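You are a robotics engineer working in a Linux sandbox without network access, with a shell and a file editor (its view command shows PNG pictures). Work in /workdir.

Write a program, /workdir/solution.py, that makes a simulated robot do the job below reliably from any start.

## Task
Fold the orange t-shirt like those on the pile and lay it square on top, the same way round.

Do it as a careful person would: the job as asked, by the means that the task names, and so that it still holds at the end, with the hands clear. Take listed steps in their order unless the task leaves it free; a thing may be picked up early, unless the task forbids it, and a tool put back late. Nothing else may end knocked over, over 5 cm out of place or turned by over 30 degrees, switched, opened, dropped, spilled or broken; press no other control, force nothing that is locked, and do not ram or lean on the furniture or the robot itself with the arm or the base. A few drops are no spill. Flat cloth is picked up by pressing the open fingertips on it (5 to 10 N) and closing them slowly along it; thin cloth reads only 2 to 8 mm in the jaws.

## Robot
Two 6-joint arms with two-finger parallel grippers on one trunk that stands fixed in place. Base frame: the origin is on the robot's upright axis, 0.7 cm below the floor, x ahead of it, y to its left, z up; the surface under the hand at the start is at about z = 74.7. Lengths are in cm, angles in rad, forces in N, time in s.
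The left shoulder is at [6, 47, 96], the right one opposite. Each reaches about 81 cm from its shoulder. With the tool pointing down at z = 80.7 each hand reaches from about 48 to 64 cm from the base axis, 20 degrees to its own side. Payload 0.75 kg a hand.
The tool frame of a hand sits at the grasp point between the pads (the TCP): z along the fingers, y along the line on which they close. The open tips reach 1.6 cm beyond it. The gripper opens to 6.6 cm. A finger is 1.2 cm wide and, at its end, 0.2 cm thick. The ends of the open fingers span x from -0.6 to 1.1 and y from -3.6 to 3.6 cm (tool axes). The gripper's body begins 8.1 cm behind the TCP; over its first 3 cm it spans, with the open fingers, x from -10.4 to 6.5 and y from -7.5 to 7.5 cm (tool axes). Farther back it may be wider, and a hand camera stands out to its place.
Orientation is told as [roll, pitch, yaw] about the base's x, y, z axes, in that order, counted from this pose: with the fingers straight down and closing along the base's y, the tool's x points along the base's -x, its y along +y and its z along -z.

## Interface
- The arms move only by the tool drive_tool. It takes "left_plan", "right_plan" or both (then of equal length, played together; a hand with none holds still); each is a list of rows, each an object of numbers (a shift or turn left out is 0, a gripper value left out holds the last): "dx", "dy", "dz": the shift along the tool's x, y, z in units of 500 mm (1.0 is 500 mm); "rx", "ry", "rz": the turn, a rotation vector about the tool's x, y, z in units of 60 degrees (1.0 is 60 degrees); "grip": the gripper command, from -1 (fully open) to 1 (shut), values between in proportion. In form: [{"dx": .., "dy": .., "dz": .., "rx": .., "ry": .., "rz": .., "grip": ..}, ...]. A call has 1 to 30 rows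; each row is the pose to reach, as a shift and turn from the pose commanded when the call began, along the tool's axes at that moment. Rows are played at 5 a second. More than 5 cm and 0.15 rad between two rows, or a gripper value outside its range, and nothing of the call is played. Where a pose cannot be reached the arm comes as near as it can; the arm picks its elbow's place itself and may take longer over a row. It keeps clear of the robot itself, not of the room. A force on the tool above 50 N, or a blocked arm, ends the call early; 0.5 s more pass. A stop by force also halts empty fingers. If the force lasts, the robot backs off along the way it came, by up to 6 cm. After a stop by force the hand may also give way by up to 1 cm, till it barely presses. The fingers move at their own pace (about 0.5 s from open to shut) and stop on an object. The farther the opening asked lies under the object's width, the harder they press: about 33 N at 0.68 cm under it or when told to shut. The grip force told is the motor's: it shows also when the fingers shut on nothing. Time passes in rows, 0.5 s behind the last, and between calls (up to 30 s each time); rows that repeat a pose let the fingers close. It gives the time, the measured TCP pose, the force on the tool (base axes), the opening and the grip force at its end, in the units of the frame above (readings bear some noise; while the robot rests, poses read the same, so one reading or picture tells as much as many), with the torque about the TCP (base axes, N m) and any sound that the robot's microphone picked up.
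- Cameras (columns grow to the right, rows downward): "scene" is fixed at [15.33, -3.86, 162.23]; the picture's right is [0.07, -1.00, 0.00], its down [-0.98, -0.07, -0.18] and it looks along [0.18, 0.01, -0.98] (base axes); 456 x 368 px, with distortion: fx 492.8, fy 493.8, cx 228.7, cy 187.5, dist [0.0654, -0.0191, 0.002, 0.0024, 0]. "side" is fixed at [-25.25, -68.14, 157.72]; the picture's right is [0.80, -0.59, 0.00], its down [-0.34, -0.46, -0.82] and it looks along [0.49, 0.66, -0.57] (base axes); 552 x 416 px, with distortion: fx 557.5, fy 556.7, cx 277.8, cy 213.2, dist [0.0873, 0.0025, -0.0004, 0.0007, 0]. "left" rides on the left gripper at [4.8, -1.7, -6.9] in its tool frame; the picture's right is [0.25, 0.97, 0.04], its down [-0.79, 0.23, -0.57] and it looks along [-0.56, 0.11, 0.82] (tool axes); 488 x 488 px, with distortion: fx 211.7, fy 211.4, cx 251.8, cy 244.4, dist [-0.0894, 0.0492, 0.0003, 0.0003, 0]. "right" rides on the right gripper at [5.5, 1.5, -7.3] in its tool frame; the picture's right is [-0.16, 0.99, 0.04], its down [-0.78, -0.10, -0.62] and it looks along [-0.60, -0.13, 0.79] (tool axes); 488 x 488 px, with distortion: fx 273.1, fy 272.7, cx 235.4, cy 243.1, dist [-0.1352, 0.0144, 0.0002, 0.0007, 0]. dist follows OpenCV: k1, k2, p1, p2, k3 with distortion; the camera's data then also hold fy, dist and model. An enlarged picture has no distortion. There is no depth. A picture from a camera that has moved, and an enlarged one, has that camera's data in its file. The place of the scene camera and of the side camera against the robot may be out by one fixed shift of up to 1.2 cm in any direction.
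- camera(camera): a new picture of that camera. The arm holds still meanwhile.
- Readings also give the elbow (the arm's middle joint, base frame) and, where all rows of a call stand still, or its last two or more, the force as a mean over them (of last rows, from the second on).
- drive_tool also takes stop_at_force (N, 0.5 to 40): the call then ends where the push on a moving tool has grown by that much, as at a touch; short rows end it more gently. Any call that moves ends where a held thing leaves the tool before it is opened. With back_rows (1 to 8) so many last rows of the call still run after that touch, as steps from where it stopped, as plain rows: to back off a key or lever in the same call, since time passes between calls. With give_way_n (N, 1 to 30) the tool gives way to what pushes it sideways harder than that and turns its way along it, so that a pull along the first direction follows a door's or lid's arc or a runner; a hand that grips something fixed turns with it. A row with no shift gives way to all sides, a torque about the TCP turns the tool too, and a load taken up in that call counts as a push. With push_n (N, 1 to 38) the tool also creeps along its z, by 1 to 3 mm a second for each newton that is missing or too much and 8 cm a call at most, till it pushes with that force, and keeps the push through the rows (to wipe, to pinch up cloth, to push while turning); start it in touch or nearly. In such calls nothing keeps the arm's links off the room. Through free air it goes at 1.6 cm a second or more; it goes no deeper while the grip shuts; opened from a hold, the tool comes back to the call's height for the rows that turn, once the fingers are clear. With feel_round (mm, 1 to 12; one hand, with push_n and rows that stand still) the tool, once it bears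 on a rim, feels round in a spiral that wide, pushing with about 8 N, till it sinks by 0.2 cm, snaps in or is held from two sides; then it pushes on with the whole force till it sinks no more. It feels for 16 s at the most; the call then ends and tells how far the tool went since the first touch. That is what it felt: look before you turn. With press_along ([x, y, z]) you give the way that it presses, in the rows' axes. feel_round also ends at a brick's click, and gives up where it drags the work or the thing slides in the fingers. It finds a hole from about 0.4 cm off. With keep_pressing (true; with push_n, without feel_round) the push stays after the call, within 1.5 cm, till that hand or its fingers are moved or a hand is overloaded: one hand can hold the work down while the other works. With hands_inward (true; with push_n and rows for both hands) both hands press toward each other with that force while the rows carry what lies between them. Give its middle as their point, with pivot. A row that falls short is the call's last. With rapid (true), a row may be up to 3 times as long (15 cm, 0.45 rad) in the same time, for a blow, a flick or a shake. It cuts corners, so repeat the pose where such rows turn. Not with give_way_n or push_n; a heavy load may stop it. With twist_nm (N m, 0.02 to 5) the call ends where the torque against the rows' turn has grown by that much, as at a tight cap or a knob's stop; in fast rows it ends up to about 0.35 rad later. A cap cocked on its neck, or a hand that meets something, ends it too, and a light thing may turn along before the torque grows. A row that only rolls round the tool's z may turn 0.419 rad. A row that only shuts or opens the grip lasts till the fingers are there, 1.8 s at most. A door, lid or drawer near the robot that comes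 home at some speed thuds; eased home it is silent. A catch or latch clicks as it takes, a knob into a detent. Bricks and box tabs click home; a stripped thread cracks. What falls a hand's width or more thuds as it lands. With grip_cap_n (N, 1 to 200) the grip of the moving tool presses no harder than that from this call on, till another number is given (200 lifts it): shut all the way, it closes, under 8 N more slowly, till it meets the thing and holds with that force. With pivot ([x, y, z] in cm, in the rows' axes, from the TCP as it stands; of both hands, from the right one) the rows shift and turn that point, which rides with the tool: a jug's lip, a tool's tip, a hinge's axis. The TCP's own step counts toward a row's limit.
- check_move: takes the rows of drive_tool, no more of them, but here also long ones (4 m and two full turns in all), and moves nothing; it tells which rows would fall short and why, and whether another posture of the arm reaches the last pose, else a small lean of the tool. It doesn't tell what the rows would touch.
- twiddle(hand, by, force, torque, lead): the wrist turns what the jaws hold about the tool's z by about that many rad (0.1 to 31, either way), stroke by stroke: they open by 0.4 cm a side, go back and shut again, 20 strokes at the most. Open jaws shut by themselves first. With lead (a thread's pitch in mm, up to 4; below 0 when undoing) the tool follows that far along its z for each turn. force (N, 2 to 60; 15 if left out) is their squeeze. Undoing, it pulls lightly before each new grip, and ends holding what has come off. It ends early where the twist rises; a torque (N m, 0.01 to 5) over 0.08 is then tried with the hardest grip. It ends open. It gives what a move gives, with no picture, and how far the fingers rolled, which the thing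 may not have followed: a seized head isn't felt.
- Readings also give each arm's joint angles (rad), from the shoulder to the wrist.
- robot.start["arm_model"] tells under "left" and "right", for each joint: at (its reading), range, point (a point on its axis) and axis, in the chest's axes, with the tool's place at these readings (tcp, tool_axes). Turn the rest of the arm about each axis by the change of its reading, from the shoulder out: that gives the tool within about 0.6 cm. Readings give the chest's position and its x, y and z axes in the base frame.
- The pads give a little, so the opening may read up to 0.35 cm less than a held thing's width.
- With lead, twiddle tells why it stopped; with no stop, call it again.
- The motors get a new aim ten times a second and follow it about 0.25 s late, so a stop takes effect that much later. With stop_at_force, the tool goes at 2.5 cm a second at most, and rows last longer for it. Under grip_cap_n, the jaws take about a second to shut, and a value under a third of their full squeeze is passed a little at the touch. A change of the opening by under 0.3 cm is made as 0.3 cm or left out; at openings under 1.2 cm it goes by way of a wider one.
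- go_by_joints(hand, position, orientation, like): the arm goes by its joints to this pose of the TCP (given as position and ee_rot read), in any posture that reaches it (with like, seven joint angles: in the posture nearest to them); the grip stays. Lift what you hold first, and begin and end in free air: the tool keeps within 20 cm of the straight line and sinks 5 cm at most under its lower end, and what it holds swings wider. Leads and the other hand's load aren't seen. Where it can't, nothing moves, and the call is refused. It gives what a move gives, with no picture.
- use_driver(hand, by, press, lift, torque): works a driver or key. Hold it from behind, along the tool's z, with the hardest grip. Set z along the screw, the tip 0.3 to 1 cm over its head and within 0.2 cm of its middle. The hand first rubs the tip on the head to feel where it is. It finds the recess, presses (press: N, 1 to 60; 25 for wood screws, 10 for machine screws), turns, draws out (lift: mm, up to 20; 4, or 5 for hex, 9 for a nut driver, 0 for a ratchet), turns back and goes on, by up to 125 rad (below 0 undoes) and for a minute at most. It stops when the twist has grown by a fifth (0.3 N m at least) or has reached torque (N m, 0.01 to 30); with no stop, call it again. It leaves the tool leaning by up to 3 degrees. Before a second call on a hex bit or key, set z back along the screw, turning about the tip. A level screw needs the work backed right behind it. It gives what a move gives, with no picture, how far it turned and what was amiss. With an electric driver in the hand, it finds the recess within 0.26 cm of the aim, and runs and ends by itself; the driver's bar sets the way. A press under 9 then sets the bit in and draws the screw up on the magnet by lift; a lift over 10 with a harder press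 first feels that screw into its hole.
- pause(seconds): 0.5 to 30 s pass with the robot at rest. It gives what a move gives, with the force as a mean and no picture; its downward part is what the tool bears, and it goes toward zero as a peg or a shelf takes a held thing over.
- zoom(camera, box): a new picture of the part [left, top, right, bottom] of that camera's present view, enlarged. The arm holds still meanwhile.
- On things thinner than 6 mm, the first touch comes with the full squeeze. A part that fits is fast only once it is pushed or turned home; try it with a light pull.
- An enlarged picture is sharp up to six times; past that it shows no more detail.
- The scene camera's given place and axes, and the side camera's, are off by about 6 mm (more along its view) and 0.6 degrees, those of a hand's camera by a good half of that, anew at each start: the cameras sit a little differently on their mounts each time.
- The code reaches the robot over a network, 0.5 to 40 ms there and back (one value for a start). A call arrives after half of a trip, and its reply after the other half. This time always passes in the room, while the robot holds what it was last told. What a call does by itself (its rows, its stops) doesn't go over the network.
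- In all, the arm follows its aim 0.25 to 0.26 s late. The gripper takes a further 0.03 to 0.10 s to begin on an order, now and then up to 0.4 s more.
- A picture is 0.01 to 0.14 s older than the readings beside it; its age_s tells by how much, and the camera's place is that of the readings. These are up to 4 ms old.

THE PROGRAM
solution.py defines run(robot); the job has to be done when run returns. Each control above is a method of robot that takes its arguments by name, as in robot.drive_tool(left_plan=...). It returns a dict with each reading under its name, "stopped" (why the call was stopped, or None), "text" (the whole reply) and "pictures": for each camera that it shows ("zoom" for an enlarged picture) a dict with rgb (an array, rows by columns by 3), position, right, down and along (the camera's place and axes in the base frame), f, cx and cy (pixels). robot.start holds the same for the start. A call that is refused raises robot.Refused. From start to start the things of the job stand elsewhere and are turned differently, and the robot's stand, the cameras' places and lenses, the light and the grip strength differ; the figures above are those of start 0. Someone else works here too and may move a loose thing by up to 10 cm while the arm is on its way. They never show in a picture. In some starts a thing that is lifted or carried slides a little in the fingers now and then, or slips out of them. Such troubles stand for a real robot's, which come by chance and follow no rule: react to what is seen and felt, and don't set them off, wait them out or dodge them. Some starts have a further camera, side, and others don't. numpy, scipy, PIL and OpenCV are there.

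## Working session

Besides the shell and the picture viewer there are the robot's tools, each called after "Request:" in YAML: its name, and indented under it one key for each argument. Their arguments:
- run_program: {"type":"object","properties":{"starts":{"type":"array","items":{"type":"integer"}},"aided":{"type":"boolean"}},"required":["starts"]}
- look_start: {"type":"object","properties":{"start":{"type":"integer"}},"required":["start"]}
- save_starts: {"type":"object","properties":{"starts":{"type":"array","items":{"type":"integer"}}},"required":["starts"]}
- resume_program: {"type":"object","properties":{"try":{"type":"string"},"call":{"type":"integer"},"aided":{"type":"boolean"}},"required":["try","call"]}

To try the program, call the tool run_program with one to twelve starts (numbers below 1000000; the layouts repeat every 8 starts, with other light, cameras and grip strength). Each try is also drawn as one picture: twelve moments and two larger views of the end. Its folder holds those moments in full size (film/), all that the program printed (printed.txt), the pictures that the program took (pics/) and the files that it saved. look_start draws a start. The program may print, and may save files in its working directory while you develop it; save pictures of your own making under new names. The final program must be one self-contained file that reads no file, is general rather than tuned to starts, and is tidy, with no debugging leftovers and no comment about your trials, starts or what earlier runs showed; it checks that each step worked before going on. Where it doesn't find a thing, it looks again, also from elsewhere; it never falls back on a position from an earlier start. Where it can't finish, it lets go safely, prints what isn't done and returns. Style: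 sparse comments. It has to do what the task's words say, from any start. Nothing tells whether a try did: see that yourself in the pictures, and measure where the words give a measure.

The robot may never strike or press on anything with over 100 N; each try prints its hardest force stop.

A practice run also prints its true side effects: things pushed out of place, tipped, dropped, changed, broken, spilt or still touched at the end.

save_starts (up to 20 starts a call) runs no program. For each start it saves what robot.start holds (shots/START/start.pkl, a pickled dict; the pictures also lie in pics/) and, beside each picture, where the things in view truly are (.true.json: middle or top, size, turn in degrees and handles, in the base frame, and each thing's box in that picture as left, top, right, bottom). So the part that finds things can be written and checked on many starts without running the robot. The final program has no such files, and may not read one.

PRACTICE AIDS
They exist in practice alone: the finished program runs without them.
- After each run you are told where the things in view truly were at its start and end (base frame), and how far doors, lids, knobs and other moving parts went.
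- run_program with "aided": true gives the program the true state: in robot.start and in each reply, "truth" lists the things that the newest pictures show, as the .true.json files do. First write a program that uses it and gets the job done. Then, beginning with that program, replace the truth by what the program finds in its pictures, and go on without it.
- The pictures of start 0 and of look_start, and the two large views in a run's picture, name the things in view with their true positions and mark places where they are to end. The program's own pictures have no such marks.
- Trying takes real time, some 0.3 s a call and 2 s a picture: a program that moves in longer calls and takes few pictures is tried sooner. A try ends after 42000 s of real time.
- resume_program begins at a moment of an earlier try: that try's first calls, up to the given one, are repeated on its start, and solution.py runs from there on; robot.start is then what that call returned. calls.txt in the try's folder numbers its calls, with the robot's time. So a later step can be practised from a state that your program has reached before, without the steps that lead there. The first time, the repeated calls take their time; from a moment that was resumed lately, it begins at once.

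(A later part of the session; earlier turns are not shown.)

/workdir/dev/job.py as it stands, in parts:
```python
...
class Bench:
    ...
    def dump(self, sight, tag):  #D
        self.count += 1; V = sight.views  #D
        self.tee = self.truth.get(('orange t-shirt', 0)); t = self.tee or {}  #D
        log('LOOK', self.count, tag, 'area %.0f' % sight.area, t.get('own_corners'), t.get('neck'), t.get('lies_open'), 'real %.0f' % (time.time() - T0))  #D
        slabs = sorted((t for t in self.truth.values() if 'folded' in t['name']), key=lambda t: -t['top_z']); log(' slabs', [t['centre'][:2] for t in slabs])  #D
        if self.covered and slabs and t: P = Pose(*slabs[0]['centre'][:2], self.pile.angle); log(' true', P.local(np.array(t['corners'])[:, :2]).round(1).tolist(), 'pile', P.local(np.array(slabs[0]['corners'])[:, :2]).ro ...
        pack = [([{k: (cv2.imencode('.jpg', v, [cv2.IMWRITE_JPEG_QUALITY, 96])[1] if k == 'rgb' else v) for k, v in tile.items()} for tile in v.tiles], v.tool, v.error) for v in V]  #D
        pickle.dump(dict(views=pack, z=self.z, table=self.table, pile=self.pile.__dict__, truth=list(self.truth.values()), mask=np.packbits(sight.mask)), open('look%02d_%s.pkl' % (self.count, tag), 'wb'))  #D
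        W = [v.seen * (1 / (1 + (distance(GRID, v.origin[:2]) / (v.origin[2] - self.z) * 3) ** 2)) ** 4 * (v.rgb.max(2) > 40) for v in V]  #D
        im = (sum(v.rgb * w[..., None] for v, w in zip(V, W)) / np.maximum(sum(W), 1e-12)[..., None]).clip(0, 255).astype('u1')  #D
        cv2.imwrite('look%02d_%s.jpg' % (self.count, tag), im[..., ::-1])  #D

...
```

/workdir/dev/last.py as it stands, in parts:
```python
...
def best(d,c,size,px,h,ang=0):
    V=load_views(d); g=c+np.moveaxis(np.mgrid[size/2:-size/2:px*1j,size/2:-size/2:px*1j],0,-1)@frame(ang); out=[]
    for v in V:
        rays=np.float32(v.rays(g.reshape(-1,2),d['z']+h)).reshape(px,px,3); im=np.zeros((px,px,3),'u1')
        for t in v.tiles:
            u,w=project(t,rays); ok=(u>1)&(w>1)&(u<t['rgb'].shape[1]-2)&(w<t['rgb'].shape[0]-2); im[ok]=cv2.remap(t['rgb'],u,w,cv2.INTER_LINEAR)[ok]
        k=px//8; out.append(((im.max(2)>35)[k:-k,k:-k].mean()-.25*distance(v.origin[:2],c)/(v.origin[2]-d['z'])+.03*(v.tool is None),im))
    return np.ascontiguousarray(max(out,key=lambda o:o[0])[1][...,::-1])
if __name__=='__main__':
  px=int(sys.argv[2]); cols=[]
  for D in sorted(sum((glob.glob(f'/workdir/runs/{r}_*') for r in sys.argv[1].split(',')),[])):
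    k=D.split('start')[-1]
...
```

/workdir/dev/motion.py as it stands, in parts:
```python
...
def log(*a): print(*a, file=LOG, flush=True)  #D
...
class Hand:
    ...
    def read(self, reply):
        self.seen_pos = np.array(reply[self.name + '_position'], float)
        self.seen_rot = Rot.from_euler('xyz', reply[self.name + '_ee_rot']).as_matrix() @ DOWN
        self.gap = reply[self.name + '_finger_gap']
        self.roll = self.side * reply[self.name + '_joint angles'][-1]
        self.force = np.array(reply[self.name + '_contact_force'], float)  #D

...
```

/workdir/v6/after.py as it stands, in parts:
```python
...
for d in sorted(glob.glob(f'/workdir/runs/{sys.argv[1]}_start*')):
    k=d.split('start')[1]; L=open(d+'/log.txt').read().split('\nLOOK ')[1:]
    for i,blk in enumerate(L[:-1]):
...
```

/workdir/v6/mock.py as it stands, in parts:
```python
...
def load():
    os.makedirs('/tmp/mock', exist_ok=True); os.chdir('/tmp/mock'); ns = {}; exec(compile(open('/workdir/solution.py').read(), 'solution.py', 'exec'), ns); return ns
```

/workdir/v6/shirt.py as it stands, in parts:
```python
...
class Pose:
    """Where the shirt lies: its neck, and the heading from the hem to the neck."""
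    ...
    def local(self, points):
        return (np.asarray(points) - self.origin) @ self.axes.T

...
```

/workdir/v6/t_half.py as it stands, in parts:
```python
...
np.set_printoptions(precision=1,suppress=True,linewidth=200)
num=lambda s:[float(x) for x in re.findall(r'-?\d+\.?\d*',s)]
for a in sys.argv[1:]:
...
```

View /workdir/m.png

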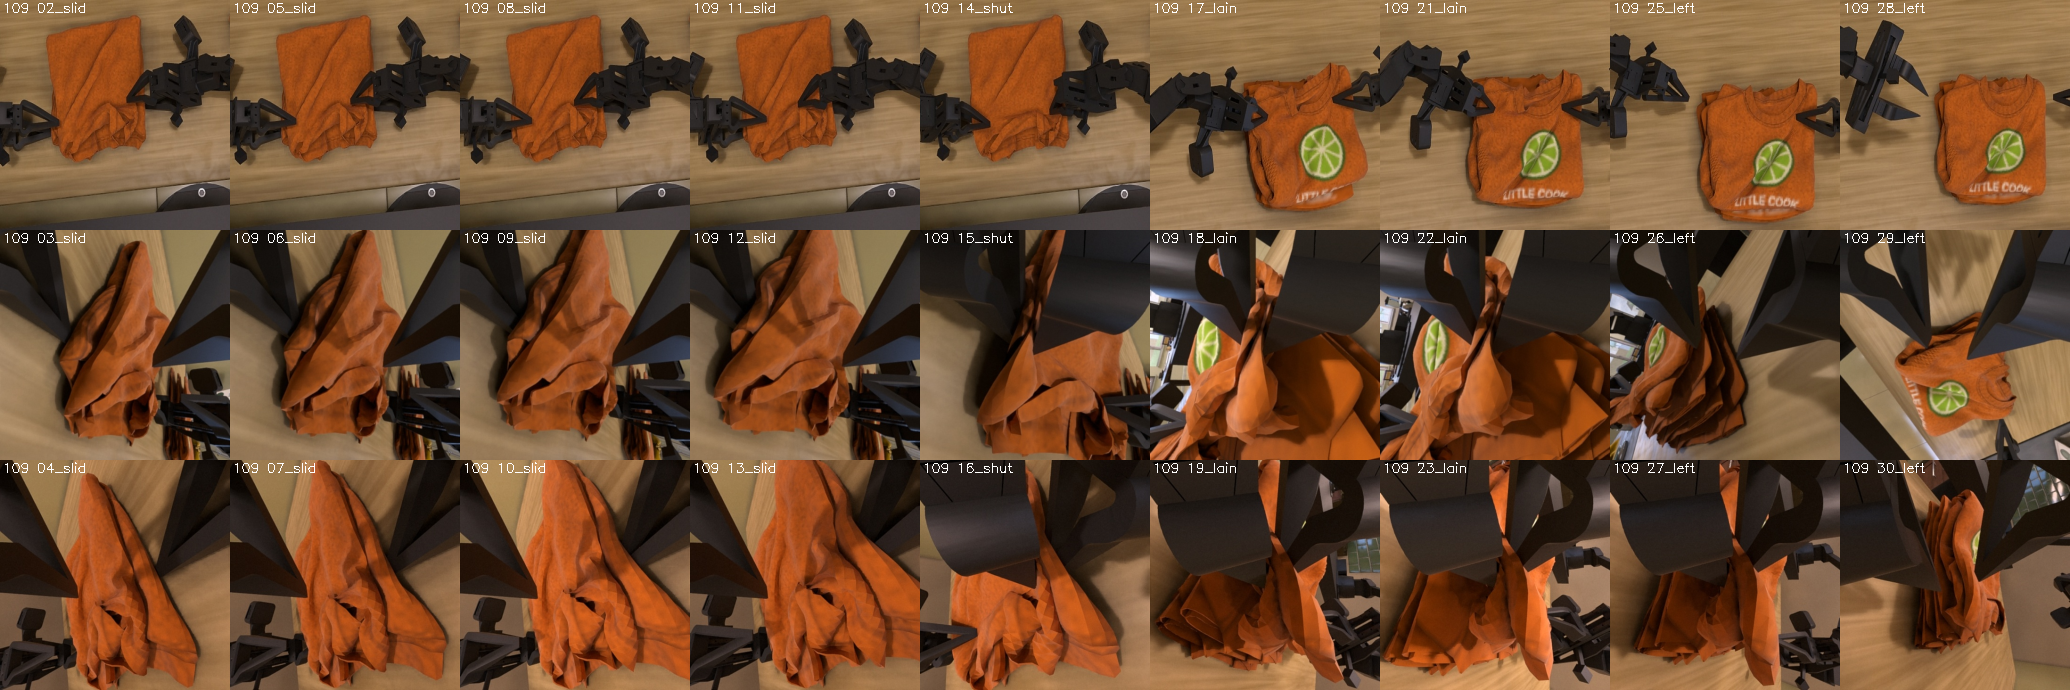

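```bash
cd /workdir/dev; cat > pk.py <<'EOF'
exec(open('/workdir/dev/last.py').read().split("if __name__")[0])
px=int(sys.argv[2]); cols=[]
for D in sorted(sum((glob.glob(f'/workdir/runs/{r}_*') for r in sys.argv[1].split(',')),[])):
    k=D.split('start')[-1]
    if sys.argv[3:] and k not in sys.argv[3:]: continue
    L=open(D+'/log.txt').read().split('\n'); ims=[]; n=None
    for l in L:
        if l.startswith('LOOK'): n=int(l.split()[1]); tag=l.split()[2]
        if l.startswith('packet') and len(ims)<3:
            x,y,a=[float(x) for x in re.findall(r'-?\d+\.?\d*',l)[:3]]; d=pickle.load(open(glob.glob(D+'/look%02d_*.pkl'%n)[0],'rb')); P=Pose(x,y,np.radians(a))
            im=best(d,P.origin,32,px,1.5,P.angle); t=next(t for t in d['truth'] if 'own_corners' in t)
            for q,c in [(t['neck'],(255,0,0))]+[(q,(0,255,0)) for q in t['own_corners'][:2]]:
                u=(16-P.local(q[:2]))*px/32; cv2.circle(im,(int(u[1]),int(u[0])),3,c,-1)
            cv2.putText(im,k+' %d neck %.1f'%(n,P.local(t['neck'][:2])[1]),(2,12),0,.45,(255,255,255),1); ims.append(im)
    if len(ims)==3:
        f=sorted(glob.glob(D+'/look*_lain.pkl'))
        if f: d=pickle.load(open(f[0],'rb')); ims.append(best(d,d['pile']['centre'],32,px,7,d['pile']['angle'])[:,::-1].copy())
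        else: ims.append(ims[0]*0)
        cols.append(np.vstack(ims))
cv2.imwrite('/workdir/m.png',np.hstack(cols))
EOF
python3 pk.py 049 270 109 111 112 113 114 115 118
```

```text
(no output)
```

View /workdir/m.png

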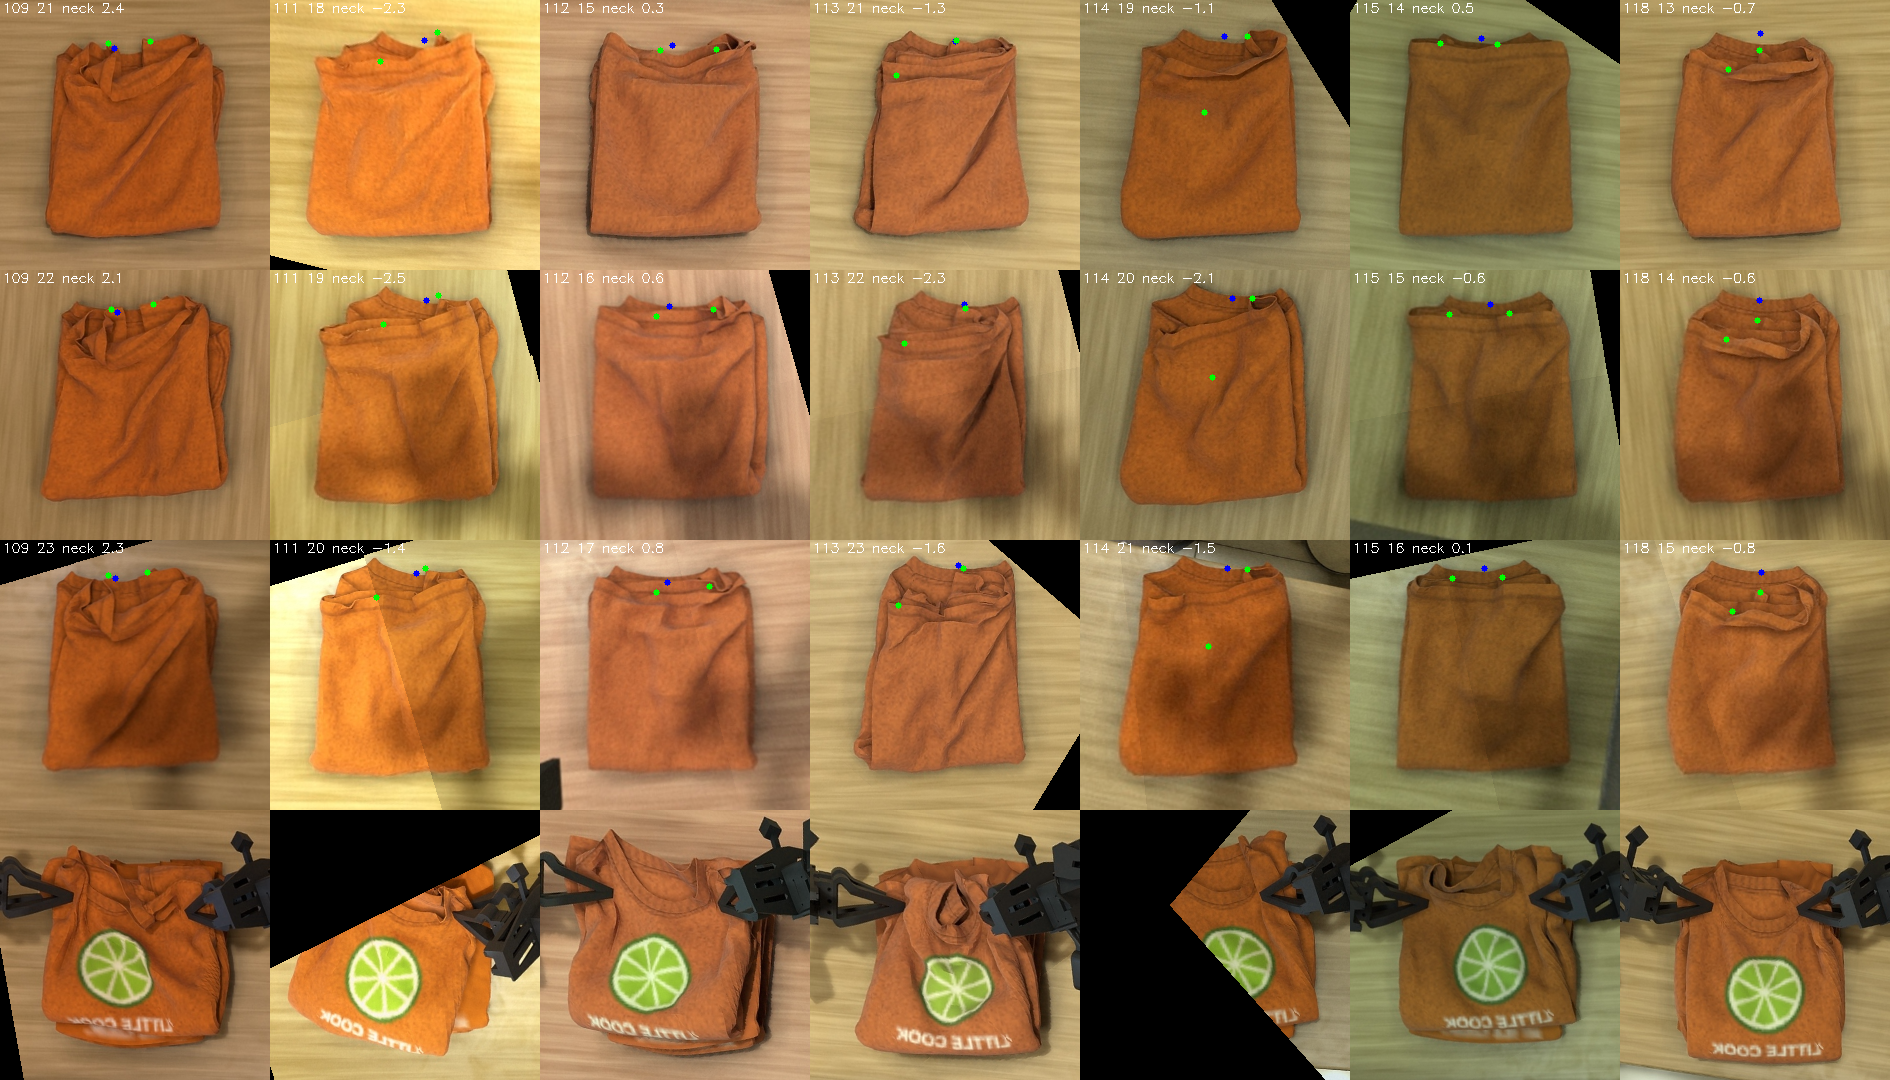

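```bash
cd /workdir/dev; wc -l *.py | tail -40; cat build.sh; cat motion.py
```

```text
    92 main.py
    14 mkknown.py
    83 mock.py
    18 mont.py
   212 motion.py
    26 off.py
    19 pairs.py
    20 pk.py
    10 raw.py
    18 raw2.py
    11 rows.py
   200 scene.py
    20 seq.py
    15 shim.py
   112 shirt.py
    10 show.py
     6 snaps.py
   281 stack.py
    14 t_body.py
     9 t_cov.py
    25 t_exp.py
    48 t_full.py
    17 t_half.py
    11 t_lag.py
    16 t_lay.py
    13 t_miss.py
    15 t_mock.py
    23 t_mock7.py
    13 t_neck.py
     8 t_pile.py
    18 t_pile2.py
     9 t_roll.py
    15 t_side.py
    20 t_sl.py
    17 t_st.py
   146 unfold.py
    24 util.py
     1 var.py
   232 vision.py
  2493 total
#!/bin/bash
cd /workdir/dev
for f in "$@"; do cat $f.py; echo; echo; done > ../solution.py
python3 -m py_compile ../solution.py && wc -l ../solution.py; rm -rf ../__pycache__
import time, pickle  #D
from itertools import permutations

import cv2
import numpy as np
from scipy import ndimage
from scipy.optimize import least_squares
from scipy.spatial.transform import Rotation as Rot

DOWN = np.diag([-1., 1., -1.])
UP = np.array([0., 0., 1.])
OPEN, SHUT = -1., 1.
HAND_LENGTH, ARM_REACH, TIP, JAWS = 20., 59.3, 1.6, 6.6
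BODY = np.array([[x, side * y, z] for x, y in ((-10.4, 2.5), (6.5, 2.5), (-2, 7.5), (2, 7.5)) for side in (1, -1) for z in (-8.1, -11.1)])
FLANKS = np.array([[6.5, 0, -8.1], [-10.4, 0, -8.1], [0, 7.5, -8.1], [0, -7.5, -8.1]])
ROBOT_FRONT = 18.4
LOG = open('log.txt', 'w'); TRACK = []; T0 = time.time()  #D
def log(*a): print(*a, file=LOG, flush=True)  #D
np.set_printoptions(precision=2, suppress=True, linewidth=200)  #D


def unit(v):
    v = np.asarray(v, float)
    return v / max(np.linalg.norm(v), 1e-9)


def distance(a, b):
    return np.linalg.norm(np.subtract(a, b), axis=-1)


def heading(v):
    return np.arctan2(v[1], v[0])


def wrap(a, period=2 * np.pi):
    return (a + period / 2) % period - period / 2


def turn(vector):
    return Rot.from_rotvec(vector).as_matrix()


def at(xy, z):
    return np.array([xy[0], xy[1], z], float)


def upright(yaw, tilt=0):
    """The fingers down, closing across the heading yaw, and tilted towards that heading."""
    return turn(yaw * UP) @ turn([0, -tilt, 0]) @ DOWN


def opening(gap):
    return 1 - 2 * gap / JAWS


def between(a, b, step, angle):
    """Evenly spaced rows that lead from row a to row b."""
    spins = {h: Rot.from_matrix(b[h][1] @ a[h][1].T).as_rotvec() for h in a}
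    count = int(np.ceil(max(max(1, distance(a[h][0], b[h][0]) / step, np.linalg.norm(spins[h]) / angle) for h in a)))
    return [{h: (a[h][0] + t * (b[h][0] - a[h][0]), turn(t * spins[h]) @ a[h][1], a[h][2] + t * (b[h][2] - a[h][2])) for h in a}
            for t in np.arange(1, count + 1) / count]


class Hand:
    def __init__(self, name, start):
        self.name = name
        self.side = 1 if name == 'left' else -1
        self.shoulder = np.array(start['chest position']) + start['arm_model'][name]['point'][1]
        self.grip = OPEN
        self.read(start)
        self.pos, self.rot = self.seen_pos, self.seen_rot
        self.adrift = True

    def read(self, reply):
        self.seen_pos = np.array(reply[self.name + '_position'], float)
        self.seen_rot = Rot.from_euler('xyz', reply[self.name + '_ee_rot']).as_matrix() @ DOWN
        self.gap = reply[self.name + '_finger_gap']
        self.roll = self.side * reply[self.name + '_joint angles'][-1]
        self.force = np.array(reply[self.name + '_contact_force'], float)  #D

    @property
    def yaw(self):
        return heading(self.rot[:, 1]) - np.pi / 2

    @property
    def lag(self):
        return self.pos - self.seen_pos

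    @property
    def fingertips(self):
        return self.seen_pos + TIP * self.seen_rot[:, 2]

    @property
    def lower_tip(self):
        return self.fingertips - np.copysign(self.gap / 2 + .3, self.seen_rot[2, 1]) * self.seen_rot[:, 1]

    @property
    def unrolled(self):
        """The present orientation, with the wrist's last joint turned back from near its end."""
        return self.rot @ turn((self.roll - np.clip(self.roll, -.8, .8)) * UP)

    def order(self, pos, rot, grip):
        shift = self.rot.T @ (pos - self.pos) / 50
        spin = Rot.from_matrix(self.rot.T @ rot).as_rotvec() / (np.pi / 3)
        return dict(zip(('dx', 'dy', 'dz', 'rx', 'ry', 'rz', 'grip'), map(float, [*shift, *spin, np.clip(grip, OPEN, SHUT)])))

    def outward(self, pos):
        return heading(np.asarray(pos)[:2] - self.shoulder[:2])

    def stretch(self, pos, rot):
        """Distance of the wrist from the shoulder; more where the shoulder or the wrist would bend too far."""
        wrist = pos - HAND_LENGTH * rot[..., 2] - self.shoulder
        length, flat = np.linalg.norm(wrist, axis=-1), np.linalg.norm(wrist[..., :2], axis=-1)
        rise, elbow = np.arcsin(wrist[..., 2] / length), np.arccos(np.minimum(length / 60, 1))
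        lean = np.sum(wrist[..., :2] * rot[..., :2, 2], axis=-1) / flat
        bend = np.arccos(np.clip(lean * np.cos(rise - elbow) + rot[..., 2, 2] * np.sin(rise - elbow), -1, 1))
        return np.maximum(length, ARM_REACH + 10 * np.maximum(.13 - rise - elbow, bend - 2.12))

    def reaching(self, pos, rot, slack=0, beyond=0):
        """rot, leaned away from the shoulder as far as is needed to reach pos."""
        if self.stretch(pos - beyond * rot[:, 2], rot) <= ARM_REACH + slack:
            return rot
        a = self.outward(pos)
        options = Rot.from_rotvec(np.outer(np.arange(0, 2, .02), [np.sin(a), -np.cos(a), 0])).as_matrix() @ rot
        return options[np.argmin(np.maximum(self.stretch(pos - beyond * options[..., 2], options), ARM_REACH))]

    def touching(self, spot, rot):
        """The pose that brings the fingertips to spot."""
        rot = self.reaching(spot, rot, beyond=TIP)
        return spot - TIP * rot[:, 2], rot

    def first_to_reach(self, spots, rots):
        """The first orientation in which the fingertips get to these spots, with the hand clear of the robot's front."""
        def fits(pos, rot):
            return self.stretch(pos, rot) <= ARM_REACH - .5 and pos[0] + (FLANKS @ rot[0]).min() > ROBOT_FRONT
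        return next((rot for rot in rots if all(fits(spot - TIP * rot[:, 2], rot) for spot in spots)), None)

    def pinching(self, spots, way, lean):
        """Orientation that sets both fingertips down there, closing along that way as nearly as reach allows and leaning along it."""
        out = self.outward(spots[0])
        off = wrap(heading(way) + np.pi / 2 - out, np.pi)
        rots = (upright(out + share * off, sign * tilt) for share in (1, .8, .6, .4, .2, 0, -.4, -.8)
                for tilt in np.arange(0, .4 if share > .5 else .66, .03) for sign in (1, -1))
        return self.first_to_reach(spots, (turn(np.copysign(lean, rot[:2, 1] @ way) * np.cross(rot[:, 1], UP)) @ rot for rot in rots))


class Rig:
    def __init__(self, robot):
        self.robot = robot
        self.hands = self.left, self.right = Hand('left', robot.start), Hand('right', robot.start)
        self.last = robot.start
        self.floor = -np.inf

    def note(self, reply):
        self.last = reply
        for hand in self.hands:
            hand.read(reply)

    def kept_clear(self, pos, rot, grip):
        """The row, moved off the table and off the robot's front."""
        half = JAWS * (1 - grip) / 4 + .3
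        tips = np.array([[0, half, TIP], [0, -half, TIP]])
        lowest = pos[2] + min((tips @ rot[2]).min(), (BODY @ rot[2]).min() - 1.5)
        return pos + np.maximum(0, [ROBOT_FRONT - pos[0] - (FLANKS @ rot[0]).min(), 0, self.floor - lowest]), rot, grip

    def play(self, rows, **options):
        """Drive through rows that give (pos, rot, grip) for each hand; False if the robot stopped on the way."""
        for first in range(0, len(rows), 30):
            part = rows[first:first + 30]
            plans = {hand.name + '_plan': [hand.order(*row[hand]) for row in part] for hand in part[0]}
            t = time.time()  #D
            self.note(self.robot.drive_tool(**plans, **options))
            stopped = self.last['stopped'] or 'out of reach' in self.last['text']
            for hand, end in part[-1].items():
                hand.pos, hand.rot, hand.grip = end
                if stopped:
                    hand.pos, hand.rot, hand.adrift = hand.seen_pos, hand.seen_rot, True
                log('  %s t%.1f (%.0fs) cmd %s err %s F %s gap %.2f %s' % (hand.name[0], self.last['clock'], time.time() - t, hand.pos.round(1), -hand.lag.round(1), hand.force, hand.gap, options or ''))  #D
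            TRACK.extend((h.name, [r[h] for r in part], self.last.get(h.name + '_joint angles'), h.seen_pos, h.seen_rot, h.force, dict(options), stopped) for h in part[0])  #D
            extra = [l for l in self.last['text'].split('\n') if l and not l.startswith(('left_', 'right_', 'clock', 'chest', 'left joints', 'right joints')) and 'stops so far' not in l]  #D
            if extra or self.last['stopped']: log('  !', self.last['stopped'], extra)  #D
            if stopped:
                return False
        return True

    def move(self, routes, step=4.4, rest=0, **options):
        """routes: for each hand a list of (pos, rot[, grip]), None for as before; legs of both hands run in step."""
        rows = [{hand: (hand.pos, hand.rot, hand.grip) for hand in routes}]
        pace = 2.2 if options.get('rapid') else 1
        for leg in zip(*routes.values()):
            goals = {}
            for hand, goal in zip(routes, leg):
                pos, rot, grip = (old if new is None else np.asarray(new, float) for old, new in zip(rows[-1][hand], (*goal, None)))
                goals[hand] = pos, hand.reaching(pos, rot), grip
            for row in between(rows[-1], goals, step, .135 * pace):
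                row = {h: self.kept_clear(pos, h.reaching(pos, rot, .3), grip) for h, (pos, rot, grip) in row.items()}
                rows += between(rows[-1], row, 4.9 * pace, .148 * pace)
        return self.play(rows[1:] + rows[-1:] * rest, **options)

    def steer(self, goals, rounds=2, **options):
        """Bring hands to (pos, rot), making up for the give of the joints."""
        for _ in range(rounds):
            self.move({h: [(pos + h.lag, rot)] for h, (pos, rot) in goals.items()}, **options)
            if all(distance(h.seen_pos, pos) < .4 for h, (pos, _) in goals.items()):
                break

    def settle(self, hand):
        """Make the commanded pose known again after a stop or a push."""
        if hand.adrift:
            angles = Rot.from_matrix(hand.rot @ DOWN.T).as_euler('xyz')
            self.note(self.robot.go_by_joints(hand=hand.name, position=hand.pos.tolist(), orientation=angles.tolist()))
            hand.adrift = False
```

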